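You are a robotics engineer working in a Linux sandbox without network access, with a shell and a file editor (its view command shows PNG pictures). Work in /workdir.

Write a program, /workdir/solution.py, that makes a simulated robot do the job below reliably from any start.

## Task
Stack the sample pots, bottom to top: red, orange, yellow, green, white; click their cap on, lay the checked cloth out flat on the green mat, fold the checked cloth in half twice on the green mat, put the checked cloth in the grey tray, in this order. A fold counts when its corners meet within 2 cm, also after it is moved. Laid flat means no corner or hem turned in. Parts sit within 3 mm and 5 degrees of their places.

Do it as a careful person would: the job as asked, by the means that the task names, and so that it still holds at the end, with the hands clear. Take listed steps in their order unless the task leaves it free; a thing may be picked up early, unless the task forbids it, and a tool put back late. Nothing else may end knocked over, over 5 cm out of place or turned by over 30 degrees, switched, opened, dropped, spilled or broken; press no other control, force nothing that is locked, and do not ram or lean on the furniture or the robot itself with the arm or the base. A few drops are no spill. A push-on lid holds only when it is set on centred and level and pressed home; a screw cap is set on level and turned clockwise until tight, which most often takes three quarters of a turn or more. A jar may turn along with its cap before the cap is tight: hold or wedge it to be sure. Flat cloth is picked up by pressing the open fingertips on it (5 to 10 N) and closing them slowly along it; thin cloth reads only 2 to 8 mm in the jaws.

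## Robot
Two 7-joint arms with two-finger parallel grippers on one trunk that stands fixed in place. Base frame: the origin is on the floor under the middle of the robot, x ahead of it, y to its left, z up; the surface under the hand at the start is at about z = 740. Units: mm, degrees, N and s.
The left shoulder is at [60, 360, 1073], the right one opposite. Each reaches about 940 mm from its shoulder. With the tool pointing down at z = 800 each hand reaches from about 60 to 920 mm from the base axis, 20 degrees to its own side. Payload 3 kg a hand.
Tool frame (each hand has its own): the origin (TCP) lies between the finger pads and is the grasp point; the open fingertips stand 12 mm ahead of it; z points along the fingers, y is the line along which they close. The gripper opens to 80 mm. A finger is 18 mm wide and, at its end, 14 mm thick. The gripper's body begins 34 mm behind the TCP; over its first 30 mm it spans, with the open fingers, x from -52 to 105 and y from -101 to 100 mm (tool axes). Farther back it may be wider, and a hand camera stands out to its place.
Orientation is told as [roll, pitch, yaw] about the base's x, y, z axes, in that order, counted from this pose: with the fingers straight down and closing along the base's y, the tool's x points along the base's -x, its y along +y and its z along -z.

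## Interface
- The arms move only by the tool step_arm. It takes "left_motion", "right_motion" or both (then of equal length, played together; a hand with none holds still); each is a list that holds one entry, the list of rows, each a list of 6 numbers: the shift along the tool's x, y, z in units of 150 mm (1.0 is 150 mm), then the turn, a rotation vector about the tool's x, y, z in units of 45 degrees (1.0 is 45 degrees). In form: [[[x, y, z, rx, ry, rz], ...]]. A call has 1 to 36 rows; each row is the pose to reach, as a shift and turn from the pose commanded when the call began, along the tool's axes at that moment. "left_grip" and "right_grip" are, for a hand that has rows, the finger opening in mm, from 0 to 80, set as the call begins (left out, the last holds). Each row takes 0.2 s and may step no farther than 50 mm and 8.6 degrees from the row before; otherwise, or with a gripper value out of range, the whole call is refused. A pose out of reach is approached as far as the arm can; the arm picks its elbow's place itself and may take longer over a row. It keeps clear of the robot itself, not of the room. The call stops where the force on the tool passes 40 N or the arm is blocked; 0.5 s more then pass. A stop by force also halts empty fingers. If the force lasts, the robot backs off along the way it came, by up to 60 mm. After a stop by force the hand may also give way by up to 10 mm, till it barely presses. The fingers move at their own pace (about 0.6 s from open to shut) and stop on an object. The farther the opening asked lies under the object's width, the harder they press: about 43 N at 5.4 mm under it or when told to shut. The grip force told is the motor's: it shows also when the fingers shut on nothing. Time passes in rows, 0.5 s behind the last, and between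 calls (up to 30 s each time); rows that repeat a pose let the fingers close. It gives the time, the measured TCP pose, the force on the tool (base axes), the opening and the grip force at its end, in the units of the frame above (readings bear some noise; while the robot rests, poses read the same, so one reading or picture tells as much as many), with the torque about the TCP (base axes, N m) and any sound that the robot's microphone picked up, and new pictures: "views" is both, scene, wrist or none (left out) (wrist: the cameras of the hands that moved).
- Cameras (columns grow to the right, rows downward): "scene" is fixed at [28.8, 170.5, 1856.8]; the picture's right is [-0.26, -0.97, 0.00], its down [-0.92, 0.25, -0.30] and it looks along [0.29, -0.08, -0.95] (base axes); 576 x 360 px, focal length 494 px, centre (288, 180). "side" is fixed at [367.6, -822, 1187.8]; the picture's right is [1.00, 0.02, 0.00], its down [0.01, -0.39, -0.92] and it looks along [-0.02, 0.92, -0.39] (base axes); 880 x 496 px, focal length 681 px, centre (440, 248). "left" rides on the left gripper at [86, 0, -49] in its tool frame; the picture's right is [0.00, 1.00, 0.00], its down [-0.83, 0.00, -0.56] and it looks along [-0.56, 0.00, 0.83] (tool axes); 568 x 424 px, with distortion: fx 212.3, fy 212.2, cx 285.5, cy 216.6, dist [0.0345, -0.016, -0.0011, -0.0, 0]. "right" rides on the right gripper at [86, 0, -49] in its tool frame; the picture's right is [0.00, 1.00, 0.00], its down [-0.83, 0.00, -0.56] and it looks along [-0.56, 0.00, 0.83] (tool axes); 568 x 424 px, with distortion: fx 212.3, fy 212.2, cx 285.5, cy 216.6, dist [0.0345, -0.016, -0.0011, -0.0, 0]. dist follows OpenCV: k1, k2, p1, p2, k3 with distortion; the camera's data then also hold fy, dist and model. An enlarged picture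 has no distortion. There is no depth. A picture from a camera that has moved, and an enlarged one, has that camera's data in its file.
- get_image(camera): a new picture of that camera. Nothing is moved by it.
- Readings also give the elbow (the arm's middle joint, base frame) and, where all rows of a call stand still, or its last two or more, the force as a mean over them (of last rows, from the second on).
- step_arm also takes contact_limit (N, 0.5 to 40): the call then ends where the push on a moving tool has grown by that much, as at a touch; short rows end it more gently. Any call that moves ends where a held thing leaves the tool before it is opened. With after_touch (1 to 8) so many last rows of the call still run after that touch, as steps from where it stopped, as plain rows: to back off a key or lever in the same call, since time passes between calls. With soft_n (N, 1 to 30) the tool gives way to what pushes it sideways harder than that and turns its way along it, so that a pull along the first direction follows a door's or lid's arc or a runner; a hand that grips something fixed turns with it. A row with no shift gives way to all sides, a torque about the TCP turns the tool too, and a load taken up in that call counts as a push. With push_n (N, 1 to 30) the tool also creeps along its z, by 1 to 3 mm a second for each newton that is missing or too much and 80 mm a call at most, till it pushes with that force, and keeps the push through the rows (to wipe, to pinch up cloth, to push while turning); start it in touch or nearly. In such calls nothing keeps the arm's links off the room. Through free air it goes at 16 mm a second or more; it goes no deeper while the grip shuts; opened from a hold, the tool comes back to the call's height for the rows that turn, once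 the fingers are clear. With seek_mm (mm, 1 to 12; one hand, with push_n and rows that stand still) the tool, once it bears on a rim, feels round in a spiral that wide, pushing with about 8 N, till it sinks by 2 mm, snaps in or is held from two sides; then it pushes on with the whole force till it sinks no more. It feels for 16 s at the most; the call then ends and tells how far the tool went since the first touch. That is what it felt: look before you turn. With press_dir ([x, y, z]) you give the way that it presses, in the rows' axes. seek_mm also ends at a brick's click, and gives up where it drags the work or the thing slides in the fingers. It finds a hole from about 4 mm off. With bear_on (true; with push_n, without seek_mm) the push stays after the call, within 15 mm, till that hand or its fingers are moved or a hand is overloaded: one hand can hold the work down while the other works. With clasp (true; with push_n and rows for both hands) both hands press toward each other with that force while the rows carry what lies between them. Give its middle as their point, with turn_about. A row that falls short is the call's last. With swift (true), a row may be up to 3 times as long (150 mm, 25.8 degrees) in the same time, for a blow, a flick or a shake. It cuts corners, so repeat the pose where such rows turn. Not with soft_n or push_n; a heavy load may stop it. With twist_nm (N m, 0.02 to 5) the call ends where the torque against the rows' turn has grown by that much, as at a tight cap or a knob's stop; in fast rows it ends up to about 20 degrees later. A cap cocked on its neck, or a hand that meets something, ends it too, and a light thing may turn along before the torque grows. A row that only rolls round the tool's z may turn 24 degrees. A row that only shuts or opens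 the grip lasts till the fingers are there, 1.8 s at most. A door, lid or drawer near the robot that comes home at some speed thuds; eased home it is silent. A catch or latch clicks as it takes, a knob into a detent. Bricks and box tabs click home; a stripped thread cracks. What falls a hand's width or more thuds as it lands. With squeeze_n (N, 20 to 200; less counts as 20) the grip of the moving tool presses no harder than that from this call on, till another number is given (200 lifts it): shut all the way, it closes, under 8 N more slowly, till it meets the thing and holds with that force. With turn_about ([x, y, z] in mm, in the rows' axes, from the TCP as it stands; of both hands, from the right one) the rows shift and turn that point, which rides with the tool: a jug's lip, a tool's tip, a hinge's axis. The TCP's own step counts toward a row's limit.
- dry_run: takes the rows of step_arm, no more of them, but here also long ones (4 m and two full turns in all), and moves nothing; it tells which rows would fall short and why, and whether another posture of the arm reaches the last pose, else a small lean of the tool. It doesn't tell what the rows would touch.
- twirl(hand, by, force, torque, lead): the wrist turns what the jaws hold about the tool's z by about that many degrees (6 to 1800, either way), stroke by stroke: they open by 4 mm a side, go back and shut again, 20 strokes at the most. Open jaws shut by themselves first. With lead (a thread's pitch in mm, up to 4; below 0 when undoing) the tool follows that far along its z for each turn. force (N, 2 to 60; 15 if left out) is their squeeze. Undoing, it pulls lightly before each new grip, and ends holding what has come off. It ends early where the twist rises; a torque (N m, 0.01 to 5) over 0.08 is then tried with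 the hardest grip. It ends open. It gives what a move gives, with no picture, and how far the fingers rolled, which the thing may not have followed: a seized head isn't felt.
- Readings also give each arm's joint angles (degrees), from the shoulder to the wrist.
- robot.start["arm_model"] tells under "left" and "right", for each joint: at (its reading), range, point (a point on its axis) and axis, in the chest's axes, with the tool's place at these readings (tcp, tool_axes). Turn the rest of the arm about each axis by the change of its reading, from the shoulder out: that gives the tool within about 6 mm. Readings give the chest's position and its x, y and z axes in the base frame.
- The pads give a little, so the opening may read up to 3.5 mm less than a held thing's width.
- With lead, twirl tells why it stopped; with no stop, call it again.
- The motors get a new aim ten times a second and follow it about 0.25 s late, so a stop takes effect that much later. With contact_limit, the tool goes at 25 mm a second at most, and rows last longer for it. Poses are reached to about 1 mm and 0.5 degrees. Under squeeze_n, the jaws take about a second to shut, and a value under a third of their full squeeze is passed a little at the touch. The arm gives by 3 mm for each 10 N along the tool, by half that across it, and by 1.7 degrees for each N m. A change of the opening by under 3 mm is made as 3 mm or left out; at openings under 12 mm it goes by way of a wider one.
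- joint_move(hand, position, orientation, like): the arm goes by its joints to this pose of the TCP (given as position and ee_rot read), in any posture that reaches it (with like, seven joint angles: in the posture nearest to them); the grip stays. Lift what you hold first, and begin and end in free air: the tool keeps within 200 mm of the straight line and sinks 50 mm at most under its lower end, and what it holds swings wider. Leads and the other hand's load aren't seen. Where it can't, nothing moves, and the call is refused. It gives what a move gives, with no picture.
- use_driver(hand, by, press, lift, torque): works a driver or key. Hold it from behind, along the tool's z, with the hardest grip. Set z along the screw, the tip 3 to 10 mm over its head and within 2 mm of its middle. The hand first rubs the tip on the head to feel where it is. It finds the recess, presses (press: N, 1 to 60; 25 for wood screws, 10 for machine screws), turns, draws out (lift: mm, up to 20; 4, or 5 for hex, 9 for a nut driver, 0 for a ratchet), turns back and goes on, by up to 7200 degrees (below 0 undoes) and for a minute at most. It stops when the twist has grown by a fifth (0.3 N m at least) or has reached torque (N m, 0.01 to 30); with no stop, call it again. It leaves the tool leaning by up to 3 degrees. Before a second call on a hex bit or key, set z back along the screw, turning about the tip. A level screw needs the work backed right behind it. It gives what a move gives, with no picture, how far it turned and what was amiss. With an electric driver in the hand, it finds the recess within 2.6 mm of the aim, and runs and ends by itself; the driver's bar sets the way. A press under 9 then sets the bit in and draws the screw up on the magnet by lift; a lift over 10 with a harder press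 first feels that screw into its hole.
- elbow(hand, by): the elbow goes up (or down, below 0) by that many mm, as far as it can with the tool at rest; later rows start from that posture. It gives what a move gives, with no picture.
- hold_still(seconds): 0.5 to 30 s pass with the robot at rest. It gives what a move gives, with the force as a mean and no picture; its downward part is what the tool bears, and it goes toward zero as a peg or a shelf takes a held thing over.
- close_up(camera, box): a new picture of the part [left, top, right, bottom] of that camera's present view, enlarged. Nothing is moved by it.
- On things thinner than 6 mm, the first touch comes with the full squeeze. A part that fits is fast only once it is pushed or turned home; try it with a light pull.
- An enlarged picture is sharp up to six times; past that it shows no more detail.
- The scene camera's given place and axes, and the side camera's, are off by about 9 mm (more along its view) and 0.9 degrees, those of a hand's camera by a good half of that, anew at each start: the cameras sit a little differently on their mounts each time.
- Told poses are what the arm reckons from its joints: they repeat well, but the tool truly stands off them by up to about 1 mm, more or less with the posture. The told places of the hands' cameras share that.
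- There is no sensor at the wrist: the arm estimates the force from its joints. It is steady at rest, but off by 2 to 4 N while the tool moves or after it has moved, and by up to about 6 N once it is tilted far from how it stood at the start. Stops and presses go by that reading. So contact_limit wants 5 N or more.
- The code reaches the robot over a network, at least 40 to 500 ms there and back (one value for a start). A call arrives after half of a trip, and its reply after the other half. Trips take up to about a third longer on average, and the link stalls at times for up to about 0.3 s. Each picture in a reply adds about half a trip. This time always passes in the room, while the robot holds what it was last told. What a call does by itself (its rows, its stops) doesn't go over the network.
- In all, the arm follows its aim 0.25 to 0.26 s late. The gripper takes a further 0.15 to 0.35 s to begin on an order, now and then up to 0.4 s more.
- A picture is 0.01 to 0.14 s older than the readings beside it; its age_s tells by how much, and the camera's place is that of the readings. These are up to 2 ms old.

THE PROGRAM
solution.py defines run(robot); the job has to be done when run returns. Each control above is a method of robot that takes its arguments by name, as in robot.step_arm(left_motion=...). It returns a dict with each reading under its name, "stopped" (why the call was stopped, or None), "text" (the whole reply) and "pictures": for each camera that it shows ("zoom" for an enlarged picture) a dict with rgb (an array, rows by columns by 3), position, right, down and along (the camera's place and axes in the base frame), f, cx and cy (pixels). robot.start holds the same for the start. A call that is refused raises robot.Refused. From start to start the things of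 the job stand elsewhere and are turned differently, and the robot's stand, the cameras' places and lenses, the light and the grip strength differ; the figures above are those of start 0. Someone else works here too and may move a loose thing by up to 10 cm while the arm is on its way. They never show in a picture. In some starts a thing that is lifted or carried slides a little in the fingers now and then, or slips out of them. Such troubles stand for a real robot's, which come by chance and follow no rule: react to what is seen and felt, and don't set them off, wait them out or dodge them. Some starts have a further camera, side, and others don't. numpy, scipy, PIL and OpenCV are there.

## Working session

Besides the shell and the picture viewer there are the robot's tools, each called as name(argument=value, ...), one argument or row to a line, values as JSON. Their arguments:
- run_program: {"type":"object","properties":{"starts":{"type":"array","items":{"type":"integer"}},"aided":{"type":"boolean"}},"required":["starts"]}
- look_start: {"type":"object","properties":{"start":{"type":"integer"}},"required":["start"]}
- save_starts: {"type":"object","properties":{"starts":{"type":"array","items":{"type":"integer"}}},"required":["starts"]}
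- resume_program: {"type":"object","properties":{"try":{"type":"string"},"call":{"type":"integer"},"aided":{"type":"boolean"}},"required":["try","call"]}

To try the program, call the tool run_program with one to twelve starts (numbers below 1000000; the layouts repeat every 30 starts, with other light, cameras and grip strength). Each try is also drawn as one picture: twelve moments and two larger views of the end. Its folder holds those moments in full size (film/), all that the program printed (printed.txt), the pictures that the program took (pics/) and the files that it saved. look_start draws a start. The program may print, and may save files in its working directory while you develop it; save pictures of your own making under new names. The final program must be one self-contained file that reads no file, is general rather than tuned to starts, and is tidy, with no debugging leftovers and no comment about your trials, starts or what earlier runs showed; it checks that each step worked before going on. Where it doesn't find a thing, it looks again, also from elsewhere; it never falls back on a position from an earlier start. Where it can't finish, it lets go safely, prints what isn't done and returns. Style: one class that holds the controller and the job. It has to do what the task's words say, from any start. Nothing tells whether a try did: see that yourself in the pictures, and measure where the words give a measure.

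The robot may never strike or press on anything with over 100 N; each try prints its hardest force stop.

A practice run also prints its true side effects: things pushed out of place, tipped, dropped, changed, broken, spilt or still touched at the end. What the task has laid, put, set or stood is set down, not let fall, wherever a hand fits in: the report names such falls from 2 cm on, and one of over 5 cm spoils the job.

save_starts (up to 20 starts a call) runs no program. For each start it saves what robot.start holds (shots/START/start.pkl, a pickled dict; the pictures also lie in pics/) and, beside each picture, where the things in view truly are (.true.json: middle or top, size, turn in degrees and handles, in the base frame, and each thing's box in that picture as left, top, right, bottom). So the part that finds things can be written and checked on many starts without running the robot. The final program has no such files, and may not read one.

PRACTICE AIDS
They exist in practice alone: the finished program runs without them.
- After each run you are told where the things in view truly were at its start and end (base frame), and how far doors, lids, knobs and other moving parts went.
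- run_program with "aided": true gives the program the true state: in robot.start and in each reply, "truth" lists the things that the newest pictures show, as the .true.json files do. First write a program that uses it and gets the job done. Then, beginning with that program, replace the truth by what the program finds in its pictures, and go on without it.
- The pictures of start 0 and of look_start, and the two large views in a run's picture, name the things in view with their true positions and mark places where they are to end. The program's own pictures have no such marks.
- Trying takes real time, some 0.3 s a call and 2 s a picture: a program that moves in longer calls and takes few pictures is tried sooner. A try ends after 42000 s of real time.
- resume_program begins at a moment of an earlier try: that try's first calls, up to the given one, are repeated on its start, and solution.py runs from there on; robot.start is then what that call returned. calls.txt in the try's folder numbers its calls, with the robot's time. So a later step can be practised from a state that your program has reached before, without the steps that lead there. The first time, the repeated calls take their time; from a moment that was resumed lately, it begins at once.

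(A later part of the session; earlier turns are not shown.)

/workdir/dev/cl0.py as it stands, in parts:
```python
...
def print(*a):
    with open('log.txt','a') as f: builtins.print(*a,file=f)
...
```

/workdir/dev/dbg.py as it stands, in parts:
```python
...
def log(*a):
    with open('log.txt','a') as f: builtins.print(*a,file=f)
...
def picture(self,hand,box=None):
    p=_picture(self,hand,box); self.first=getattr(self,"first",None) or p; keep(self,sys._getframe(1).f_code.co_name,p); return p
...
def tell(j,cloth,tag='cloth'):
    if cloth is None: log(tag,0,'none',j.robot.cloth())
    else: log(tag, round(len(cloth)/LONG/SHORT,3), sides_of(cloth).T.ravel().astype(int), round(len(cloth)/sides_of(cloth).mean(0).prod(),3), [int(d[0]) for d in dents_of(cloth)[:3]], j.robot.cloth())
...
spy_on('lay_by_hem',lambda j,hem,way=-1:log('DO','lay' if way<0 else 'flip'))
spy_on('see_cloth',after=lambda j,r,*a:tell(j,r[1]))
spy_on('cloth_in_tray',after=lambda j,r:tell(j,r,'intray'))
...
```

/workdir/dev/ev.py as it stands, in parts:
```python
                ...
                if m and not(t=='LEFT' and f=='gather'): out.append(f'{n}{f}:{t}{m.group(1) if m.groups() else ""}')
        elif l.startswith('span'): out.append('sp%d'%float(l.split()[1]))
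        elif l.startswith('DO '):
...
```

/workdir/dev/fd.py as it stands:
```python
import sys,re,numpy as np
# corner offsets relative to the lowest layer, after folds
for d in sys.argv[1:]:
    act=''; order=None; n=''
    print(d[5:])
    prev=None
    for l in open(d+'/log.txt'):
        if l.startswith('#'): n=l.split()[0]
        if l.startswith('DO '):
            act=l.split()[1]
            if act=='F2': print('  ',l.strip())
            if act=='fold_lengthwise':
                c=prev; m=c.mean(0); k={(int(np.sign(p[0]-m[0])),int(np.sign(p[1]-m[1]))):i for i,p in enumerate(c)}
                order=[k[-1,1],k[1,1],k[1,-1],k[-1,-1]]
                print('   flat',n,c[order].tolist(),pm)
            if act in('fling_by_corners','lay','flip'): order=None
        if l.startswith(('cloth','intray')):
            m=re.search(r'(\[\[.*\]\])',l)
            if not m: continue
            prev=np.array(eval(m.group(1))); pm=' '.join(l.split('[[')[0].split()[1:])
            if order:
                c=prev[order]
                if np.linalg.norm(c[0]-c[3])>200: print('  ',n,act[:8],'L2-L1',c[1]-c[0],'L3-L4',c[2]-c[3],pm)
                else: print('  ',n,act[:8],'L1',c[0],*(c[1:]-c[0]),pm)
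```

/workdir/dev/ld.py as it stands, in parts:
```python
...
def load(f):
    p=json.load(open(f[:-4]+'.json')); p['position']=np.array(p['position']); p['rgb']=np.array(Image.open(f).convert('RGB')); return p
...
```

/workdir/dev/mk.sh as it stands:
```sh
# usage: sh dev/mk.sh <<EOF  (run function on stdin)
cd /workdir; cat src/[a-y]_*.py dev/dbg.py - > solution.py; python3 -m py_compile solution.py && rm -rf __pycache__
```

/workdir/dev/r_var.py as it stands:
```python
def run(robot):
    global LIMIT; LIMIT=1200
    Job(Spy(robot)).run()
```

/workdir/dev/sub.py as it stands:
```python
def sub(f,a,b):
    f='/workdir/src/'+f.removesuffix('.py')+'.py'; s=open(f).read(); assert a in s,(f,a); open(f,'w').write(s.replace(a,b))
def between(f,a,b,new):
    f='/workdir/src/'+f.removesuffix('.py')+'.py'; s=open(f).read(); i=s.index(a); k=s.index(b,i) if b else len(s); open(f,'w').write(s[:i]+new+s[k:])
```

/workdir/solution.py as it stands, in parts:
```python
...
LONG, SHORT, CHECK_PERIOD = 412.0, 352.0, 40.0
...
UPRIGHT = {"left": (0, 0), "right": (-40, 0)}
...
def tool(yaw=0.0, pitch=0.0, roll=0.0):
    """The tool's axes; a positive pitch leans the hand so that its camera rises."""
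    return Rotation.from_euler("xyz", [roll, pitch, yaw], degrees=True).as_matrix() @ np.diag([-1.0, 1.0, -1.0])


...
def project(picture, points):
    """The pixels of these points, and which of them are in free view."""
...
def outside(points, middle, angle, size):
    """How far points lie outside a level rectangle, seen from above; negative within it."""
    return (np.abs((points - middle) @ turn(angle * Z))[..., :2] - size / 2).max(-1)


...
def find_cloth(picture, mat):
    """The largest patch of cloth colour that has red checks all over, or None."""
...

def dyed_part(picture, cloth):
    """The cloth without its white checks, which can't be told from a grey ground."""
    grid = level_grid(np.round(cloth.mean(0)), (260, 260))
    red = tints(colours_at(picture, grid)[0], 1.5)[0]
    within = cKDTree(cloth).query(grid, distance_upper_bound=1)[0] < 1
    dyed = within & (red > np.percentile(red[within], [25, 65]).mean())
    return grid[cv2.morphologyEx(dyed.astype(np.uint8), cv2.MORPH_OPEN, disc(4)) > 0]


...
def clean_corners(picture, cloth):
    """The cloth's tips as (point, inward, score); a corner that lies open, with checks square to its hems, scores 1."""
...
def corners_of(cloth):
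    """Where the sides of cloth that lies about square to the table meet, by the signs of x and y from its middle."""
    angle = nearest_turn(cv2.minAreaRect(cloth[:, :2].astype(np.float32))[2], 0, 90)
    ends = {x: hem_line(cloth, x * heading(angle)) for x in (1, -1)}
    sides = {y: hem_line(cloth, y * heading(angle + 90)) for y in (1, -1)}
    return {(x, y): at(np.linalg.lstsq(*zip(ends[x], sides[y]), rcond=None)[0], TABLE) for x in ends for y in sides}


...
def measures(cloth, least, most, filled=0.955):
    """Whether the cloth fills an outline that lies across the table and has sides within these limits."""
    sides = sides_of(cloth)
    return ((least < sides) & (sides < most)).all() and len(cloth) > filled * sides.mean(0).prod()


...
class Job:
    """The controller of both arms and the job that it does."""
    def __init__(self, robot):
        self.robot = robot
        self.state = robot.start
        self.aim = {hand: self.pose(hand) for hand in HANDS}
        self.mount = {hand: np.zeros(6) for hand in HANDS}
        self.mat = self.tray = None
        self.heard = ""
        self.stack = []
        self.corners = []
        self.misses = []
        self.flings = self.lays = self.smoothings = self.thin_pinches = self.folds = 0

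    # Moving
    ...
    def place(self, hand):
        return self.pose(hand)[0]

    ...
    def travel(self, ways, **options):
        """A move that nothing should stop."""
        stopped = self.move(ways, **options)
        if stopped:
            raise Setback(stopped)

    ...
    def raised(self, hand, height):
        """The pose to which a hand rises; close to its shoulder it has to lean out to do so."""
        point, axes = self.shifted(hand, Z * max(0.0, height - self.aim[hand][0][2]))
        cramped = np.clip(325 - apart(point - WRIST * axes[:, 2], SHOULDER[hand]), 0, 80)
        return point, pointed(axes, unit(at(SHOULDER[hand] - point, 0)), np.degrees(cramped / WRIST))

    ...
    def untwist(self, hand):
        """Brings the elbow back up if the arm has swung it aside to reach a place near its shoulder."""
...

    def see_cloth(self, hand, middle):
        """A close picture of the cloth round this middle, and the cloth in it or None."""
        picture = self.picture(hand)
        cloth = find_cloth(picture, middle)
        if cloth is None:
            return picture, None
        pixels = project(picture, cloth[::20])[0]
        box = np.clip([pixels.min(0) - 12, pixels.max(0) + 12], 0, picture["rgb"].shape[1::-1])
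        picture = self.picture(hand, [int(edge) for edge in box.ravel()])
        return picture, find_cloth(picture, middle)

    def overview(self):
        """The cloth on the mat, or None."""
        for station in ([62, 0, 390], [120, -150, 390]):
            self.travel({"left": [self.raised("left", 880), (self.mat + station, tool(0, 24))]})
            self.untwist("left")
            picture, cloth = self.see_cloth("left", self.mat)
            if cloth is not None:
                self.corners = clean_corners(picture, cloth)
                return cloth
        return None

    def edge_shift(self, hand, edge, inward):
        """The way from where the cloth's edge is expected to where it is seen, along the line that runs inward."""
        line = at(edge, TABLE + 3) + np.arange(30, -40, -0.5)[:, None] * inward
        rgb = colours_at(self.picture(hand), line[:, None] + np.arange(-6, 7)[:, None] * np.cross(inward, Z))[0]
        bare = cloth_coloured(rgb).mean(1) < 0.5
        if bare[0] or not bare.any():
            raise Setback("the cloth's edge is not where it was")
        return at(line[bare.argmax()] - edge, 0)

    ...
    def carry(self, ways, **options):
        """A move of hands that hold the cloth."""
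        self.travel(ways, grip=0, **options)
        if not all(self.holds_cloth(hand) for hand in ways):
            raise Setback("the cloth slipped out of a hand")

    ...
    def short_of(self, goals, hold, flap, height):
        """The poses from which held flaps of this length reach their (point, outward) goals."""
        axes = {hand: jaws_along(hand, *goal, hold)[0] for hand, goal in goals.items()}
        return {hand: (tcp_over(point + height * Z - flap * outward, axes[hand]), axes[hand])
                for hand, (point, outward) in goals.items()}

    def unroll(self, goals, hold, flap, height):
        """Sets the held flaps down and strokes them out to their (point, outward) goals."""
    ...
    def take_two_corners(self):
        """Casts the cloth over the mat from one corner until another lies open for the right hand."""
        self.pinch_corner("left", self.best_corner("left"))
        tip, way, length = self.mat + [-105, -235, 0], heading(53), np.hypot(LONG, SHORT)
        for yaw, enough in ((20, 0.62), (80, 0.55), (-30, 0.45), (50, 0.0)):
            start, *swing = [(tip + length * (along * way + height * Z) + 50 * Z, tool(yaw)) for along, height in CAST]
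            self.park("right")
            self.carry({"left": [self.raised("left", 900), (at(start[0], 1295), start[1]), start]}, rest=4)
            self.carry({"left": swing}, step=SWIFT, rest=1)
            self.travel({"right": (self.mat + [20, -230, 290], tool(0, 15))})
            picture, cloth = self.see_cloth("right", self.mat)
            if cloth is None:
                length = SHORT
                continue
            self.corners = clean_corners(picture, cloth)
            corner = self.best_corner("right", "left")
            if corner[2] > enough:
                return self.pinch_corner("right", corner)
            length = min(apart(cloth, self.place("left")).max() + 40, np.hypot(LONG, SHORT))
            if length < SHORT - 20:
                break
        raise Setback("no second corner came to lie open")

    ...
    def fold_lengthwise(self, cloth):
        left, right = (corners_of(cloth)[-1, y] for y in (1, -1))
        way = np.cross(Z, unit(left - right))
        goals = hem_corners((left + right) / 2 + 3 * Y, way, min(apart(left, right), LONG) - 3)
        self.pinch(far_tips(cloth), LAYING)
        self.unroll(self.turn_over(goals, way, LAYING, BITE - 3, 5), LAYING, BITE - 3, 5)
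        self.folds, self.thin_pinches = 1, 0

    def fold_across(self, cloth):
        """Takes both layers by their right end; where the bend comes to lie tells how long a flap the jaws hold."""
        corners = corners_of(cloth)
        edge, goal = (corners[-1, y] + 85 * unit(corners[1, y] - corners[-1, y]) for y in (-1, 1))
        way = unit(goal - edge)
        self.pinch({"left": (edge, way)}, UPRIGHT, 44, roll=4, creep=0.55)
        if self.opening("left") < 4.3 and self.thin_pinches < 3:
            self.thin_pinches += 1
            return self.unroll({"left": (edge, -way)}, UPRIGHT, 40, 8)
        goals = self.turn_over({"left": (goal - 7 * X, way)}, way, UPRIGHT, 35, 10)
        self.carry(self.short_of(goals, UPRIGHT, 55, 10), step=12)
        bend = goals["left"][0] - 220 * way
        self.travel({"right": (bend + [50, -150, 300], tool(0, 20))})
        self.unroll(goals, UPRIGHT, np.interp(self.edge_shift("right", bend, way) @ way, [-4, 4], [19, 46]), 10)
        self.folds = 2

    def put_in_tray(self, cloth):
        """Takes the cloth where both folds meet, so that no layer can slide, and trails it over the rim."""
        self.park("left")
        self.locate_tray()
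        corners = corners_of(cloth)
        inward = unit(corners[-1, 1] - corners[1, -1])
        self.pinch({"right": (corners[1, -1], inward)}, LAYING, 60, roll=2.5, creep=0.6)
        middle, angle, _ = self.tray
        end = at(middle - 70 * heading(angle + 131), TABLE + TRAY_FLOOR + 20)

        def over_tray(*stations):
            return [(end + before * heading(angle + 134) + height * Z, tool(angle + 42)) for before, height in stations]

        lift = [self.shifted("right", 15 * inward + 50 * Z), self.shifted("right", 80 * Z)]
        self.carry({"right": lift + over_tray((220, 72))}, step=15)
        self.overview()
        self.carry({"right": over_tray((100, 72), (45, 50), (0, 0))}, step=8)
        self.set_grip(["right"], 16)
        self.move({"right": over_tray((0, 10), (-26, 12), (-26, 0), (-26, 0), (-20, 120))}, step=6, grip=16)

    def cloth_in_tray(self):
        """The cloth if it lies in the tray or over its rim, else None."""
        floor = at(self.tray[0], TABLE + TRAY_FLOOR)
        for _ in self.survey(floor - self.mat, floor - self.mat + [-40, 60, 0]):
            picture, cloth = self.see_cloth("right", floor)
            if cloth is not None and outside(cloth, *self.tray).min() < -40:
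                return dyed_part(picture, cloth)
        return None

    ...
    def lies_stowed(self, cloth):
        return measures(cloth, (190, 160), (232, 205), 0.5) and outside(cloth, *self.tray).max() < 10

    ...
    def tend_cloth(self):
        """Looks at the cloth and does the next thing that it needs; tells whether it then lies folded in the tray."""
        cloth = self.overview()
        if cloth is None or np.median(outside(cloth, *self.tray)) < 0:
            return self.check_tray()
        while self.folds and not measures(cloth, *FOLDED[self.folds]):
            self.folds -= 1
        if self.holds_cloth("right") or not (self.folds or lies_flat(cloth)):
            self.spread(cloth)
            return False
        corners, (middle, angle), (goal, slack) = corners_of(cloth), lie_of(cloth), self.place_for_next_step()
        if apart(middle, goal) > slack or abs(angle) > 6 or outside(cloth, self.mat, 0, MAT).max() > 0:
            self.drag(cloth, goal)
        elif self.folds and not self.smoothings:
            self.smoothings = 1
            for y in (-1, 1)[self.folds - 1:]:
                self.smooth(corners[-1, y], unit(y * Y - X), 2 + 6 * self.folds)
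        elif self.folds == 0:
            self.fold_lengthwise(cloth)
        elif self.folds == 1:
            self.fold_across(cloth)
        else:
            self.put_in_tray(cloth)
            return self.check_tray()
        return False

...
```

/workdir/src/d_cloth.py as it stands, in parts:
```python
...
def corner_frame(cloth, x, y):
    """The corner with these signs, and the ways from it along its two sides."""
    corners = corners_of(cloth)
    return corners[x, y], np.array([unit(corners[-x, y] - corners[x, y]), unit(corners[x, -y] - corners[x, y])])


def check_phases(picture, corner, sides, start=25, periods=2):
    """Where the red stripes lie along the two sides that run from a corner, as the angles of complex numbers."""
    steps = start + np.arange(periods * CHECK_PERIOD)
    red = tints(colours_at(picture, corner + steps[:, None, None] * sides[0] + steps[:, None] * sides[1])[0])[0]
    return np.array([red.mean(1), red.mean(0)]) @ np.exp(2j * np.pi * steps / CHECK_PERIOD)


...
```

```bash
cd /workdir && python3 - <<'EOF'
exec(open('dev/sub.py').read())
between('g_spread','    def see_cloth','    def edge_shift','''    def see_cloth(self, hand, middle):
        """The cloth round this middle, or None; the close view that it is found in is kept."""
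        self.view = self.picture(hand)
        cloth = find_cloth(self.view, middle)
        if cloth is None:
            return None
        pixels = project(self.view, cloth[::20])[0]
        box = np.clip([pixels.min(0) - 12, pixels.max(0) + 12], 0, self.view["rgb"].shape[1::-1])
        self.view = self.picture(hand, [int(edge) for edge in box.ravel()])
        return find_cloth(self.view, middle)

    def overview(self):
        """The cloth on the mat, or None."""
        for station in ([62, 0, 390], [120, -150, 390]):
            self.travel({"left": [self.raised("left", 880), (self.mat + station, tool(0, 24))]})
            self.untwist("left")
            cloth = self.see_cloth("left", self.mat)
            if cloth is not None:
                self.corners = clean_corners(self.view, cloth)
                return cloth
        return None

''')
sub('g_spread','picture, cloth = self.see_cloth("right", self.mat)','cloth = self.see_cloth("right", self.mat)')
sub('g_spread','''            self.corners = clean_corners(picture, cloth)
            corner =''','''            self.corners = clean_corners(self.view, cloth)
            corner =''')
sub('h_fold','picture, cloth = self.see_cloth("right", floor)','cloth = self.see_cloth("right", floor)')
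sub('h_fold','dyed_part(picture, cloth)','dyed_part(self.view, cloth)')
sub('e_core','self.mat = self.tray = None','self.mat = self.tray = self.view = None')
sub('e_core','''        self.misses = []
''','''        self.misses = []
        self.phases = {}
''')
sub('h_fold','''        left, right = (corners_of(cloth)[-1, y] for y in (1, -1))
''','''        self.phases = {signs: check_phases(self.view, *corner_frame(cloth, *signs)) for signs in corners_of(cloth)}
        left, right = (corners_of(cloth)[-1, y] for y in (1, -1))
''')
sub('h_fold','''"""Takes both layers by their right end; where the bend comes to lie tells how long a flap the jaws hold."""''','''"""Takes both layers by their right end, and draws them on until the top layer's checks are in their place."""''')
between('h_fold','''        self.carry(self.short_of(goals, UPRIGHT, 55, 10), step=12)''','''        self.folds = 2''','''        goal, sides, flap = goals["left"][0], np.array([np.cross(way, Z), -way]), 55
        self.travel({"right": (goal + [50, -370, 300], tool(0, 20))})
        for _ in range(4):
            self.carry(self.short_of(goals, UPRIGHT, flap, 10), step=12)
            by_bend = 33 - 2 * self.edge_shift("right", goal - 220 * way, way) @ way
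            phases = check_phases(self.picture("right"), goal + [-78, 2 * CHECK_PERIOD] @ sides + 10 * Z, sides)
            missing = check_shift(phases, self.phases[-1, -1], by_bend)[1]
            flap -= np.clip(missing, 0, flap - 14)
            if missing < 4:
                break
        self.unroll(goals, UPRIGHT, flap, 10)
''')
sub('h_fold','''    def put_in_tray(self''','''    def corners_meet(self, cloth, slack):
        """Whether the corners of the top layer are as good as at those of the folded cloth's outline."""
        origins = {(-1, 1): (1, 1), (-1, -1): (1, -1)} if self.folds == 1 else {(-1, 1): (-1, -1)}
        frames = {origin: corner_frame(cloth, *signs) for signs, origin in origins.items()}
        return all(shortfall(self.view, corner + 6 * self.folds * Z, sides, self.phases[origin]) < slack
                   for origin, (corner, sides) in frames.items())

    def put_in_tray(self''')
sub('h_fold','''        return measures(cloth, (190, 160), (232, 205), 0.5) and outside(cloth, *self.tray).max() < 10''','''        return (measures(cloth, (190, 160), (232, 205), 0.5) and self.corners_meet(cloth, 18)
                and outside(cloth, *self.tray).max() < 10)''')
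sub('h_fold','''        elif self.folds == 1:
            self.fold_across''','''        elif not self.corners_meet(cloth, 14):
            self.folds = 0
        elif self.folds == 1:
            self.fold_across''')
s=open('dev/dbg.py').read()
s=s.replace("tell(j,r[1]))","tell(j,r))")
s+='''_cs=check_shift
def check_shift(p,r,about=0):
    o=_cs(p,r,about)
    if sys._getframe(1).f_code.co_name=='fold_across': log('held',o,round(about,1))
    return o
_sf=shortfall
def shortfall(*a):
    o=_sf(*a); log('shortfall',round(o,1)); return o
'''
open('dev/dbg.py','w').write(s)
s=open('dev/ev.py').read()
s=s.replace("        elif l.startswith('span')","        elif l.startswith('shortfall'): out.append('sf%d'%float(l.split()[1]))\n        elif l.startswith('span')")
open('dev/ev.py','w').write(s)
s=open('dev/fd.py').read()
s=s.replace("        if l.startswith('DO '):","        if l.startswith(('held','trail')): print('     ',l.strip())\n        if l.startswith('DO '):")
open('dev/fd.py','w').write(s)
EOF
sh dev/mk.sh < dev/r_var.py; python3 -m pyflakes solution.py 2>/dev/null | head; grep -n "picture, cloth\|see_cloth" src/*.py; cat > /tmp/t.py <<'EOF'
import pickle,glob
exec(''.join(open(f).read() for f in sorted(glob.glob('/workdir/src/[a-y]_*.py'))))
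d='/workdir/runs/063_start124/'
L=lambda n:pickle.load(open(glob.glob(d+f'{n}_*.pkl')[0],'rb'))
j=Job.__new__(Job); p,T,mat,pose=L(237); j.mat=mat; j.view=p; j.thin_pinches=0
j.pinch=j.unroll=j.carry=j.travel=lambda *a,**k:None; j.turn_over=lambda g,*a:g; j.opening=lambda h:5
j.fold_lengthwise(find_cloth(p,mat))
p=L(276)[0]; j.view=p; c=find_cloth(p,mat); print(j.corners_meet(c,14))
j.picture=lambda h:L(295)[0]; j.unroll=lambda g,h,f,z:print(f)
_cs=check_shift
def check_shift(p,r,about=0):
    o=_cs(p,r,about); print(o,about); return o
j.fold_across(c)
p=L(313)[0]; j.view=p; c=find_cloth(p,mat); print(j.corners_meet(c,14))
EOF
python3 /tmp/t.py
```

```text
src/d_cloth.py:19:def dyed_part(picture, cloth):
src/d_cloth.py:34:def clean_corners(picture, cloth):
src/g_spread.py:3:    def see_cloth(self, hand, middle):
src/g_spread.py:19:            cloth = self.see_cloth("left", self.mat)
src/g_spread.py:209:            cloth = self.see_cloth("right", self.mat)
src/h_fold.py:81:            cloth = self.see_cloth("right", floor)
True
[36.85175562 28.917163  ] 25.999999999999975
[36.85175562 28.917163  ] 25.999999999999975
[36.85175562 28.917163  ] 25.999999999999975
[36.85175562 28.917163  ] 25.999999999999975
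14.0
[ 3.71390831 24.63132975] 12
[-0.08477933  3.46270237] 0
False
```

run_program(
  starts=[125,126,129,130,131,132,133,134,135,136,137,138],
  aided=true,
)

```text
start 125: the program ran to its end; ended at 1230 s after 590 calls; force stops 0; side effects: none; picture: runs/064_start125/film.png
truly, at the start (base frame, mm): red sample pot middle [391.0, -14.0, 760.0], turned 168.0 degrees; orange sample pot middle [322.0, -239.0, 760.0], turned -19.0 degrees; yellow sample pot middle [408.0, -247.0, 760.0], turned -89.0 degrees; green sample pot middle [407.0, -95.0, 760.0], turned -73.0 degrees; white sample pot middle [297.0, -32.0, 760.0], turned 74.0 degrees; black pot cap middle [328.0, -135.0, 748.0], turned 13.0 degrees; checked cloth middle [473.0, 310.0, 764.0], its own corners [[437.0, 271.0, 741.0], [506.0, 219.0, 747.0], [414.0, 277.0, 744.0], [383.0, 428.0, 741.0]], 18% lying open; green mat top [498.0, 295.0, 740.0], turned -90.0 degrees; grey tray top [573.0, -145.0, 744.0], turned -90.0 degrees; grey tray middle [573.0, -145.0, 755.0], turned -90.0 degrees
truly, at the end (base frame, mm): red sample pot middle [752.0, -214.0, 760.0], turned 148.0 degrees; orange sample pot middle [752.0, -215.0, 794.0], turned -69.0 degrees; yellow sample pot middle [751.0, -215.0, 828.0], turned -139.0 degrees; green sample pot middle [751.0, -214.0, 862.0], turned -123.0 degrees; white sample pot middle [751.0, -214.0, 896.0], turned 23.0 degrees; black pot cap middle [751.0, -214.0, 919.0], turned -37.0 degrees; checked cloth middle [525.0, 263.0, 742.0], its own corners [[351.0, 52.0, 741.0], [690.0, 69.0, 741.0], [700.0, 468.0, 751.0], [364.0, 456.0, 758.0]], 98% lying open; green mat top [498.0, 295.0, 740.0], turned -90.0 degrees; grey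 tray top [573.0, -145.0, 744.0], turned -90.0 degrees; grey tray middle [573.0, -145.0, 755.0], turned -90.0 degrees; yellow t-shirt middle [391.0, 745.0, 770.0], its own corners (two of the hem, then the upper outer ends) [[314.0, 766.0, 742.0], [380.0, 716.0, 744.0], [379.0, 659.0, 741.0], [336.0, 834.0, 741.0]], the middle of its top edge [490.0, 720.0, 749.0], 17% lying open
Stopped, because practice time is over. Not done: laying out and folding the cloth, and putting it in the tray.

start 126: the program ran to its end; ended at 1212 s after 604 calls; force stops 0; side effects: none; picture: runs/064_start126/film.png
truly, at the start (base frame, mm): red sample pot middle [392.0, -43.0, 760.0], turned 30.0 degrees; orange sample pot middle [314.0, -246.0, 760.0], turned 132.0 degrees; yellow sample pot middle [403.0, -242.0, 760.0], turned -93.0 degrees; green sample pot middle [412.0, -148.0, 760.0], turned -87.0 degrees; white sample pot middle [304.0, -15.0, 760.0], turned -69.0 degrees; black pot cap middle [310.0, -146.0, 748.0], turned -174.0 degrees; checked cloth middle [447.0, 276.0, 764.0], its own corners [[430.0, 242.0, 741.0], [486.0, 166.0, 743.0], [386.0, 269.0, 741.0], [451.0, 455.0, 742.0]], 18% lying open; green mat top [498.0, 295.0, 740.0], turned -90.0 degrees; grey tray top [573.0, -145.0, 744.0], turned -90.0 degrees; grey tray middle [573.0, -145.0, 755.0], turned -90.0 degrees
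truly, at the end (base frame, mm): red sample pot middle [752.0, -214.0, 760.0], turned -23.0 degrees; orange sample pot middle [753.0, -214.0, 794.0], turned 82.0 degrees; yellow sample pot middle [753.0, -213.0, 828.0], turned -143.0 degrees; green sample pot middle [753.0, -213.0, 862.0], turned -136.0 degrees; white sample pot middle [753.0, -214.0, 896.0], turned -118.0 degrees; black pot cap middle [753.0, -214.0, 919.0], turned 136.0 degrees; checked cloth middle [450.0, 271.0, 742.0], its own corners [[366.0, 476.0, 742.0], [372.0, 466.0, 744.0], [367.0, 67.0, 756.0], [359.0, 74.0, 744.0]], 50% lying open; green mat top [498.0, 295.0, 740.0], turned -90.0 degrees; grey tray top [573.0, -145.0, 744.0], turned -90.0 degrees; grey tray middle [573.0, -145.0, 755.0], turned -90.0 degrees; yellow t-shirt middle [391.0, 745.0, 770.0], its own corners (two of the hem, then the upper outer ends) [[314.0, 766.0, 742.0], [380.0, 716.0, 744.0], [379.0, 659.0, 741.0], [336.0, 834.0, 741.0]], the middle of its top edge [490.0, 720.0, 749.0], 17% lying open
Stopped, because practice time is over. Not done: laying out and folding the cloth, and putting it in the tray.

start 129: the program ran to its end; ended at 896 s after 486 calls; force stops 0; side effects: none; picture: runs/064_start129/film.png
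truly, at the start (base frame, mm): red sample pot middle [386.0, 20.0, 760.0], turned -73.0 degrees; orange sample pot middle [315.0, -199.0, 760.0], turned 72.0 degrees; yellow sample pot middle [406.0, -162.0, 760.0], turned -93.0 degrees; green sample pot middle [413.0, -77.0, 760.0], turned -88.0 degrees; white sample pot middle [262.0, 60.0, 760.0], turned 131.0 degrees; black pot cap middle [288.0, -67.0, 748.0], turned -142.0 degrees; checked cloth middle [490.0, 308.0, 764.0], its own corners [[453.0, 265.0, 741.0], [519.0, 190.0, 741.0], [453.0, 317.0, 784.0], [506.0, 480.0, 741.0]], 19% lying open; grey tray top [573.0, -95.0, 744.0], turned -90.0 degrees; grey tray middle [573.0, -95.0, 755.0], turned -90.0 degrees
truly, at the end (base frame, mm): red sample pot middle [752.0, -166.0, 760.0], turned -125.0 degrees; orange sample pot middle [751.0, -166.0, 794.0], turned 70.0 degrees; yellow sample pot middle [752.0, -166.0, 828.0], turned -158.0 degrees; green sample pot middle [751.0, -167.0, 862.0], turned -137.0 degrees; white sample pot middle [751.0, -166.0, 896.0], turned 80.0 degrees; black pot cap middle [751.0, -166.0, 919.0], turned 168.0 degrees; checked cloth middle [574.0, -83.0, 748.0], its own corners [[501.0, 16.0, 759.0], [498.0, 21.0, 754.0], [497.0, 23.0, 753.0], [495.0, 18.0, 746.0]], 26% lying open; green mat top [498.0, 345.0, 740.0], turned -90.0 degrees; grey tray top [573.0, -96.0, 744.0], turned -90.0 degrees; grey tray middle [573.0, -96.0, 755.0], turned -90.0 degrees; yellow t-shirt middle [391.0, 795.0, 770.0], its own corners (two of the hem, then the upper outer ends) [[314.0, 816.0, 742.0], [380.0, 766.0, 744.0], [379.0, 709.0, 741.0], [336.0, 884.0, 741.0]], the middle of its top edge [490.0, 770.0, 749.0], 17% lying open

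start 130: the program ran to its end; ended at 1242 s after 579 calls; force stops 1, the hardest at 50 N; side effects: none; picture: runs/064_start130/film.png
truly, at the start (base frame, mm): red sample pot middle [381.0, -111.0, 760.0], turned 122.0 degrees; orange sample pot middle [314.0, -329.0, 760.0], turned 170.0 degrees; yellow sample pot middle [397.0, -328.0, 760.0], turned -89.0 degrees; green sample pot middle [403.0, -243.0, 760.0], turned 41.0 degrees; white sample pot middle [288.0, -123.0, 760.0], turned 13.0 degrees; black pot cap middle [271.0, -242.0, 748.0], turned -64.0 degrees; checked cloth middle [443.0, 205.0, 763.0], its own corners [[420.0, 169.0, 741.0], [469.0, 107.0, 746.0], [404.0, 223.0, 764.0], [417.0, 388.0, 743.0]], 19% lying open; green mat top [498.0, 195.0, 740.0], turned -90.0 degrees; grey tray top [573.0, -245.0, 744.0], turned -90.0 degrees; grey tray middle [573.0, -245.0, 755.0], turned -90.0 degrees
truly, at the end (base frame, mm): red sample pot middle [752.0, -317.0, 760.0], turned 72.0 degrees; orange sample pot middle [752.0, -317.0, 794.0], turned 120.0 degrees; yellow sample pot middle [752.0, -317.0, 828.0], turned -139.0 degrees; green sample pot middle [752.0, -317.0, 862.0], turned -9.0 degrees; white sample pot middle [752.0, -317.0, 896.0], turned -37.0 degrees; black pot cap middle [752.0, -317.0, 919.0], turned -163.0 degrees; checked cloth middle [439.0, 186.0, 753.0], its own corners [[323.0, 333.0, 741.0], [359.0, 240.0, 764.0], [530.0, 135.0, 741.0], [487.0, 94.0, 741.0]], 22% lying open; green mat top [498.0, 195.0, 740.0], turned -90.0 degrees; grey tray top [573.0, -245.0, 744.0], turned -90.0 degrees; grey tray middle [573.0, -245.0, 755.0], turned -90.0 degrees; yellow t-shirt middle [392.0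, 644.0, 770.0], its own corners (two of the hem, then the upper outer ends) [[314.0, 665.0, 742.0], [380.0, 616.0, 744.0], [379.0, 559.0, 741.0], [337.0, 734.0, 741.0]], the middle of its top edge [490.0, 620.0, 749.0], 17% lying open
Stopped, because practice time is over. Not done: laying out and folding the cloth, and putting it in the tray.

start 131: the program ran to its end; ended at 1307 s after 650 calls; force stops 0; side effects: none; picture: runs/064_start131/film.png
truly, at the start (base frame, mm): red sample pot middle [389.0, 85.0, 760.0], turned 9.0 degrees; orange sample pot middle [332.0, -126.0, 760.0], turned 19.0 degrees; yellow sample pot middle [414.0, -115.0, 760.0], turned 77.0 degrees; green sample pot middle [395.0, -20.0, 760.0], turned -93.0 degrees; white sample pot middle [311.0, 87.0, 760.0], turned -88.0 degrees; black pot cap middle [297.0, 5.0, 748.0], turned 179.0 degrees; checked cloth middle [515.0, 342.0, 766.0], its own corners [[478.0, 311.0, 741.0], [527.0, 232.0, 744.0], [480.0, 369.0, 741.0], [504.0, 519.0, 741.0]], 18% lying open; green mat top [498.0, 395.0, 740.0], turned -90.0 degrees; grey tray top [573.0, -45.0, 744.0], turned -90.0 degrees; grey tray middle [573.0, -45.0, 755.0], turned -90.0 degrees
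truly, at the end (base frame, mm): red sample pot middle [753.0, -117.0, 760.0], turned -40.0 degrees; orange sample pot middle [754.0, -117.0, 794.0], turned -31.0 degrees; yellow sample pot middle [755.0, -118.0, 828.0], turned 27.0 degrees; green sample pot middle [754.0, -117.0, 862.0], turned -143.0 degrees; white sample pot middle [753.0, -118.0, 896.0], turned -153.0 degrees; black pot cap middle [753.0, -118.0, 919.0], turned 128.0 degrees; checked cloth middle [425.0, 305.0, 748.0], its own corners [[542.0, 209.0, 744.0], [540.0, 237.0, 752.0], [529.0, 252.0, 744.0], [325.0, 467.0, 741.0]], 32% lying open; green mat top [498.0, 395.0, 740.0], turned -90.0 degrees; grey tray top [573.0, -45.0, 744.0], turned -90.0 degrees; grey tray middle [573.0, -45.0, 755.0], turned -90.0 degrees; yellow t-shirt middle [391.0, 845.0, 770.0], its own corners (two of the hem, then the upper outer ends) [[314.0, 866.0, 742.0], [380.0, 816.0, 744.0], [379.0, 759.0, 741.0], [336.0, 934.0, 741.0]], the middle of its top edge [490.0, 820.0, 749.0], 17% lying open
Stopped, because practice time is over. Not done: laying out and folding the cloth, and putting it in the tray.

start 132: the program ran to its end; ended at 1273 s after 638 calls; force stops 0; side effects: none; picture: runs/064_start132/film.png
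truly, at the start (base frame, mm): red sample pot middle [380.0, -41.0, 760.0], turned -5.0 degrees; orange sample pot middle [320.0, -222.0, 760.0], turned -92.0 degrees; yellow sample pot middle [400.0, -261.0, 760.0], turned 175.0 degrees; green sample pot middle [391.0, -147.0, 760.0], turned -163.0 degrees; white sample pot middle [264.0, -24.0, 760.0], turned -32.0 degrees; black pot cap middle [298.0, -110.0, 748.0], turned -164.0 degrees; checked cloth middle [447.0, 318.0, 761.0], its own corners [[433.0, 281.0, 741.0], [499.0, 214.0, 741.0], [414.0, 279.0, 747.0], [380.0, 484.0, 741.0]], 18% lying open; green mat top [498.0, 295.0, 740.0], turned -90.0 degrees; grey tray top [573.0, -145.0, 744.0], turned -90.0 degrees; grey tray middle [573.0, -145.0, 755.0], turned -90.0 degrees; yellow t-shirt middle [391.0, 745.0, 770.0], its own corners (two of the hem, then the upper outer ends) [[314.0, 766.0, 742.0], [380.0, 716.0, 744.0], [379.0, 659.0, 741.0], [336.0, 834.0, 741.0]], the middle of its top edge [490.0, 720.0, 749.0], 17% lying open
truly, at the end (base frame, mm): red sample pot middle [754.0, -217.0, 760.0], turned -55.0 degrees; orange sample pot middle [754.0, -218.0, 794.0], turned -141.0 degrees; yellow sample pot middle [754.0, -218.0, 828.0], turned 124.0 degrees; green sample pot middle [754.0, -217.0, 862.0], turned 147.0 degrees; white sample pot middle [754.0, -217.0, 896.0], turned -82.0 degrees; black pot cap middle [754.0, -217.0, 919.0], turned 146.0 degrees; checked cloth middle [421.0, 237.0, 746.0], its own corners [[556.0, 137.0, 743.0], [536.0, 157.0, 746.0], [334.0, 473.0, 743.0], [535.0, 202.0, 741.0]], 36% lying open; green mat top [498.0, 295.0, 740.0], turned -90.0 degrees; grey tray top [573.0, -145.0, 744.0], turned -90.0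 degrees; grey tray middle [573.0, -145.0, 755.0], turned -90.0 degrees; yellow t-shirt middle [391.0, 745.0, 770.0], its own corners (two of the hem, then the upper outer ends) [[314.0, 766.0, 742.0], [380.0, 716.0, 744.0], [379.0, 659.0, 741.0], [336.0, 834.0, 741.0]], the middle of its top edge [490.0, 720.0, 749.0], 17% lying open
Stopped, because practice time is over. Not done: laying out and folding the cloth, and putting it in the tray.

start 133: the program ran to its end; ended at 1267 s after 701 calls; force stops 2, the hardest at 60 N; side effects: none; picture: runs/064_start133/film.png
truly, at the start (base frame, mm): red sample pot middle [400.0, -21.0, 760.0], turned -39.0 degrees; orange sample pot middle [317.0, -235.0, 760.0], turned -104.0 degrees; yellow sample pot middle [407.0, -229.0, 760.0], turned -97.0 degrees; green sample pot middle [372.0, -146.0, 760.0], turned -90.0 degrees; white sample pot middle [297.0, -1.0, 760.0], turned -86.0 degrees; black pot cap middle [286.0, -140.0, 748.0], turned 157.0 degrees; checked cloth middle [414.0, 301.0, 761.0], its own corners [[395.0, 262.0, 741.0], [483.0, 210.0, 741.0], [353.0, 311.0, 741.0], [399.0, 489.0, 743.0]], 24% lying open; green mat top [498.0, 295.0, 740.0], turned -90.0 degrees; grey tray top [573.0, -145.0, 744.0], turned -90.0 degrees; grey tray middle [573.0, -145.0, 755.0], turned -90.0 degrees
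truly, at the end (base frame, mm): red sample pot middle [753.0, -215.0, 760.0], turned -89.0 degrees; orange sample pot middle [753.0, -214.0, 794.0], turned -154.0 degrees; yellow sample pot middle [753.0, -214.0, 828.0], turned -148.0 degrees; green sample pot middle [753.0, -214.0, 862.0], turned -140.0 degrees; white sample pot middle [753.0, -214.0, 896.0], turned -136.0 degrees; black pot cap middle [753.0, -214.0, 919.0], turned 108.0 degrees; checked cloth middle [426.0, 247.0, 753.0], its own corners [[405.0, 169.0, 744.0], [535.0, 182.0, 741.0], [461.0, 321.0, 744.0], [405.0, 396.0, 741.0]], 31% lying open; green mat top [498.0, 295.0, 740.0], turned -90.0 degrees; grey tray top [573.0, -145.0, 744.0], turned -90.0 degrees; grey tray middle [573.0, -145.0, 755.0], turned -90.0 degrees; yellow t-shirt middle [391.0, 745.0, 770.0], its own corners (two of the hem, then the upper outer ends) [[314.0, 766.0, 742.0], [380.0, 716.0, 744.0], [379.0, 659.0, 741.0], [336.0, 834.0, 741.0]], the middle of its top edge [490.0, 720.0, 749.0], 17% lying open
Stopped, because practice time is over. Not done: laying out and folding the cloth, and putting it in the tray.

start 134: the program ran to its end; ended at 1262 s after 580 calls; force stops 0; side effects: none; picture: runs/064_start134/film.png
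truly, at the start (base frame, mm): red sample pot middle [393.0, -24.0, 760.0], turned 72.0 degrees; orange sample pot middle [284.0, -234.0, 760.0], turned -117.0 degrees; yellow sample pot middle [373.0, -226.0, 760.0], turned -122.0 degrees; green sample pot middle [397.0, -140.0, 760.0], turned -72.0 degrees; white sample pot middle [296.0, -12.0, 760.0], turned 74.0 degrees; black pot cap middle [298.0, -103.0, 748.0], turned -93.0 degrees; checked cloth middle [452.0, 273.0, 762.0], its own corners [[420.0, 243.0, 741.0], [486.0, 171.0, 741.0], [420.0, 292.0, 787.0], [402.0, 444.0, 742.0]], 19% lying open; green mat top [498.0, 295.0, 740.0], turned -90.0 degrees; grey tray top [573.0, -145.0, 744.0], turned -90.0 degrees; grey tray middle [573.0, -145.0, 755.0], turned -90.0 degrees; yellow t-shirt middle [391.0, 745.0, 770.0], its own corners (two of the hem, then the upper outer ends) [[314.0, 766.0, 742.0], [380.0, 716.0, 744.0], [379.0, 659.0, 741.0], [336.0, 834.0, 741.0]], the middle of its top edge [490.0, 720.0, 749.0], 17% lying open
truly, at the end (base frame, mm): red sample pot middle [753.0, -217.0, 760.0], turned 22.0 degrees; orange sample pot middle [753.0, -218.0, 794.0], turned -166.0 degrees; yellow sample pot middle [753.0, -218.0, 828.0], turned -172.0 degrees; green sample pot middle [752.0, -217.0, 862.0], turned -122.0 degrees; white sample pot middle [753.0, -217.0, 896.0], turned 24.0 degrees; black pot cap middle [753.0, -217.0, 919.0], turned -143.0 degrees; checked cloth middle [410.0, 230.0, 753.0], its own corners [[522.0, 187.0, 741.0], [559.0, 179.0, 745.0], [349.0, 376.0, 741.0], [323.0, 360.0, 748.0]], 24% lying open; green mat top [498.0, 295.0, 740.0], turned -90.0 degrees; grey tray top [573.0, -145.0, 744.0], turned -90.0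 degrees; grey tray middle [573.0, -145.0, 755.0], turned -90.0 degrees; yellow t-shirt middle [391.0, 745.0, 770.0], its own corners (two of the hem, then the upper outer ends) [[314.0, 766.0, 742.0], [380.0, 716.0, 744.0], [379.0, 659.0, 741.0], [336.0, 834.0, 741.0]], the middle of its top edge [490.0, 720.0, 749.0], 17% lying open
Stopped, because practice time is over. Not done: laying out and folding the cloth, and putting it in the tray.

start 135: the program ran to its end; ended at 1278 s after 624 calls; force stops 0; side effects: none; picture: runs/064_start135/film.png
truly, at the start (base frame, mm): red sample pot middle [401.0, -118.0, 760.0], turned -76.0 degrees; orange sample pot middle [314.0, -325.0, 760.0], turned -94.0 degrees; yellow sample pot middle [399.0, -311.0, 760.0], turned -105.0 degrees; green sample pot middle [391.0, -213.0, 760.0], turned -176.0 degrees; white sample pot middle [299.0, -105.0, 760.0], turned 33.0 degrees; black pot cap middle [300.0, -225.0, 748.0], turned 90.0 degrees; checked cloth middle [437.0, 205.0, 765.0], its own corners [[424.0, 166.0, 741.0], [497.0, 114.0, 742.0], [389.0, 197.0, 773.0], [390.0, 382.0, 741.0]], 18% lying open; green mat top [498.0, 195.0, 740.0], turned -90.0 degrees; grey tray top [573.0, -245.0, 744.0], turned -90.0 degrees; grey tray middle [573.0, -245.0, 755.0], turned -90.0 degrees; yellow t-shirt middle [392.0, 644.0, 770.0], its own corners (two of the hem, then the upper outer ends) [[314.0, 665.0, 742.0], [380.0, 616.0, 744.0], [379.0, 559.0, 741.0], [337.0, 734.0, 741.0]], the middle of its top edge [490.0, 620.0, 749.0], 17% lying open
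truly, at the end (base frame, mm): red sample pot middle [753.0, -318.0, 760.0], turned -128.0 degrees; orange sample pot middle [753.0, -318.0, 794.0], turned -144.0 degrees; yellow sample pot middle [754.0, -317.0, 828.0], turned -155.0 degrees; green sample pot middle [753.0, -317.0, 862.0], turned 135.0 degrees; white sample pot middle [753.0, -317.0, 896.0], turned -16.0 degrees; black pot cap middle [753.0, -317.0, 919.0], turned 40.0 degrees; checked cloth middle [439.0, 210.0, 752.0], its own corners [[520.0, 158.0, 762.0], [433.0, 133.0, 747.0], [534.0, 365.0, 743.0], [339.0, 337.0, 749.0]], 36% lying open; green mat top [498.0, 195.0, 740.0], turned -90.0 degrees; grey tray top [573.0, -245.0, 744.0], turned -90.0 degrees; grey tray middle [573.0, -245.0, 755.0], turned -90.0 degrees; yellow t-shirt middle [392.0, 644.0, 770.0], its own corners (two of the hem, then the upper outer ends) [[314.0, 665.0, 742.0], [380.0, 616.0, 744.0], [379.0, 559.0, 741.0], [337.0, 734.0, 741.0]], the middle of its top edge [490.0, 620.0, 749.0], 17% lying open
Stopped, because practice time is over. Not done: laying out and folding the cloth, and putting it in the tray.

start 136: the program ran to its end; ended at 1222 s after 688 calls; force stops 0; side effects: none; picture: runs/064_start136/film.png
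truly, at the start (base frame, mm): red sample pot middle [397.0, -31.0, 760.0], turned -163.0 degrees; orange sample pot middle [289.0, -220.0, 760.0], turned -153.0 degrees; yellow sample pot middle [384.0, -216.0, 760.0], turned -90.0 degrees; green sample pot middle [391.0, -137.0, 760.0], turned -91.0 degrees; white sample pot middle [282.0, -48.0, 760.0], turned 66.0 degrees; black pot cap middle [309.0, -134.0, 748.0], turned 173.0 degrees; checked cloth middle [507.0, 256.0, 763.0], its own corners [[469.0, 211.0, 741.0], [535.0, 159.0, 741.0], [453.0, 227.0, 758.0], [421.0, 381.0, 741.0]], 19% lying open; green mat top [498.0, 295.0, 740.0], turned -90.0 degrees; grey tray top [573.0, -145.0, 744.0], turned -90.0 degrees; grey tray middle [573.0, -145.0, 755.0], turned -90.0 degrees; yellow t-shirt middle [391.0, 745.0, 770.0], its own corners (two of the hem, then the upper outer ends) [[314.0, 766.0, 742.0], [380.0, 716.0, 744.0], [379.0, 659.0, 741.0], [336.0, 834.0, 741.0]], the middle of its top edge [490.0, 720.0, 749.0], 17% lying open
truly, at the end (base frame, mm): red sample pot middle [751.0, -218.0, 760.0], turned 145.0 degrees; orange sample pot middle [751.0, -218.0, 794.0], turned 157.0 degrees; yellow sample pot middle [752.0, -217.0, 828.0], turned -171.0 degrees; green sample pot middle [751.0, -217.0, 862.0], turned -141.0 degrees; white sample pot middle [751.0, -216.0, 896.0], turned 16.0 degrees; black pot cap middle [751.0, -216.0, 919.0], turned 123.0 degrees; checked cloth middle [602.0, 320.0, 744.0], its own corners [[713.0, 96.0, 741.0], [581.0, 166.0, 743.0], [455.0, 539.0, 750.0], [794.0, 467.0, 745.0]], 77% lying open; green mat top [498.0, 295.0, 740.0], turned -90.0 degrees; grey tray top [573.0, -145.0, 744.0], turned -90.0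 degrees; grey tray middle [573.0, -145.0, 755.0], turned -90.0 degrees; yellow t-shirt middle [391.0, 745.0, 770.0], its own corners (two of the hem, then the upper outer ends) [[314.0, 766.0, 742.0], [380.0, 716.0, 744.0], [379.0, 659.0, 741.0], [336.0, 834.0, 741.0]], the middle of its top edge [490.0, 720.0, 749.0], 17% lying open
Stopped, because practice time is over. Not done: laying out and folding the cloth, and putting it in the tray.

start 137: the program ran to its end; ended at 618 s after 321 calls; force stops 0; side effects: none; picture: runs/064_start137/film.png
truly, at the start (base frame, mm): red sample pot middle [358.0, 24.0, 760.0], turned 55.0 degrees; orange sample pot middle [312.0, -261.0, 760.0], turned -86.0 degrees; yellow sample pot middle [401.0, -260.0, 760.0], turned 1.0 degrees; green sample pot middle [390.0, -76.0, 760.0], turned 138.0 degrees; white sample pot middle [299.0, -64.0, 760.0], turned 115.0 degrees; black pot cap middle [351.0, -175.0, 748.0], turned 33.0 degrees; checked cloth middle [454.0, 191.0, 763.0], its own corners [[422.0, 160.0, 741.0], [488.0, 89.0, 752.0], [403.0, 173.0, 741.0], [408.0, 360.0, 741.0]], 18% lying open; green mat top [498.0, 245.0, 740.0], turned -90.0 degrees; grey tray top [573.0, -195.0, 744.0], turned -90.0 degrees; grey tray middle [573.0, -195.0, 755.0], turned -90.0 degrees
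truly, at the end (base frame, mm): red sample pot middle [756.0, -269.0, 760.0], turned 5.0 degrees; orange sample pot middle [756.0, -269.0, 794.0], turned -137.0 degrees; yellow sample pot middle [757.0, -270.0, 831.0], turned -86.0 degrees; green sample pot middle [579.0, -130.0, 770.0], turned 172.0 degrees; white sample pot middle [299.0, -64.0, 760.0], turned 115.0 degrees; black pot cap middle [351.0, -175.0, 748.0], turned 33.0 degrees; checked cloth middle [454.0, 191.0, 763.0], its own corners [[422.0, 160.0, 741.0], [488.0, 89.0, 752.0], [403.0, 173.0, 741.0], [408.0, 360.0, 741.0]], 18% lying open; green mat top [498.0, 245.0, 740.0], turned -90.0 degrees; grey tray top [574.0, -195.0, 744.0], turned -90.0 degrees; grey tray middle [574.0, -195.0, 755.0], turned -90.0 degrees; yellow t-shirt middle [392.0, 694.0, 770.0], its own corners (two of the hem, then the upper outer ends) [[314.0, 715.0, 742.0], [380.0, 666.0, 744.0], [379.0, 609.0, 741.0], [337.0, 784.0, 741.0]], the middle of its top edge [490.0, 670.0, 749.0], 17% lying open
Stopped, because the green part could not be stacked. Not done: stacking and capping the pots; laying out and folding the cloth, and putting it in the tray.

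start 138: the program ran to its end; ended at 408 s after 254 calls; force stops 0; side effects: none; picture: runs/064_start138/film.png
truly, at the start (base frame, mm): red sample pot middle [409.0, -18.0, 760.0], turned -89.0 degrees; orange sample pot middle [302.0, -277.0, 760.0], turned -150.0 degrees; yellow sample pot middle [396.0, -226.0, 760.0], turned 165.0 degrees; green sample pot middle [368.0, -137.0, 760.0], turned -38.0 degrees; white sample pot middle [307.0, -9.0, 760.0], turned -45.0 degrees; black pot cap middle [274.0, -120.0, 748.0], turned 140.0 degrees; checked cloth middle [413.0, 290.0, 766.0], its own corners [[378.0, 261.0, 741.0], [457.0, 184.0, 741.0], [371.0, 227.0, 756.0], [360.0, 468.0, 741.0]], 18% lying open; green mat top [498.0, 295.0, 740.0], turned -90.0 degrees; grey tray top [573.0, -145.0, 744.0], turned -90.0 degrees; grey tray middle [573.0, -145.0, 755.0], turned -90.0 degrees; yellow t-shirt middle [392.0, 744.0, 770.0], its own corners (two of the hem, then the upper outer ends) [[314.0, 765.0, 742.0], [380.0, 716.0, 744.0], [379.0, 659.0, 741.0], [337.0, 834.0, 741.0]], the middle of its top edge [490.0, 720.0, 749.0], 17% lying open
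truly, at the end (base frame, mm): red sample pot middle [751.0, -215.0, 760.0], turned -139.0 degrees; orange sample pot middle [751.0, -215.0, 794.0], turned 160.0 degrees; yellow sample pot middle [751.0, -216.0, 828.0], turned 116.0 degrees; green sample pot middle [661.0, -198.0, 770.0], turned -87.0 degrees; white sample pot middle [307.0, -9.0, 760.0], turned -45.0 degrees; black pot cap middle [274.0, -120.0, 748.0], turned 140.0 degrees; checked cloth middle [413.0, 290.0, 766.0], its own corners [[378.0, 261.0, 741.0], [457.0, 184.0, 741.0], [371.0, 227.0, 756.0], [360.0, 468.0, 741.0]], 18% lying open; green mat top [498.0, 295.0, 740.0], turned -90.0 degrees; grey tray top [573.0, -145.0, 744.0], turned -90.0 degrees; grey tray middle [573.0, -145.0, 755.0], turned -90.0 degrees; yellow t-shirt middle [392.0, 744.0, 770.0], its own corners (two of the hem, then the upper outer ends) [[314.0, 765.0, 742.0], [380.0, 716.0, 744.0], [379.0, 659.0, 741.0], [337.0, 834.0, 741.0]], the middle of its top edge [490.0, 720.0, 749.0], 17% lying open
Stopped, because the green part could not be stacked. Not done: stacking and capping the pots; laying out and folding the cloth, and putting it in the tray.
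```

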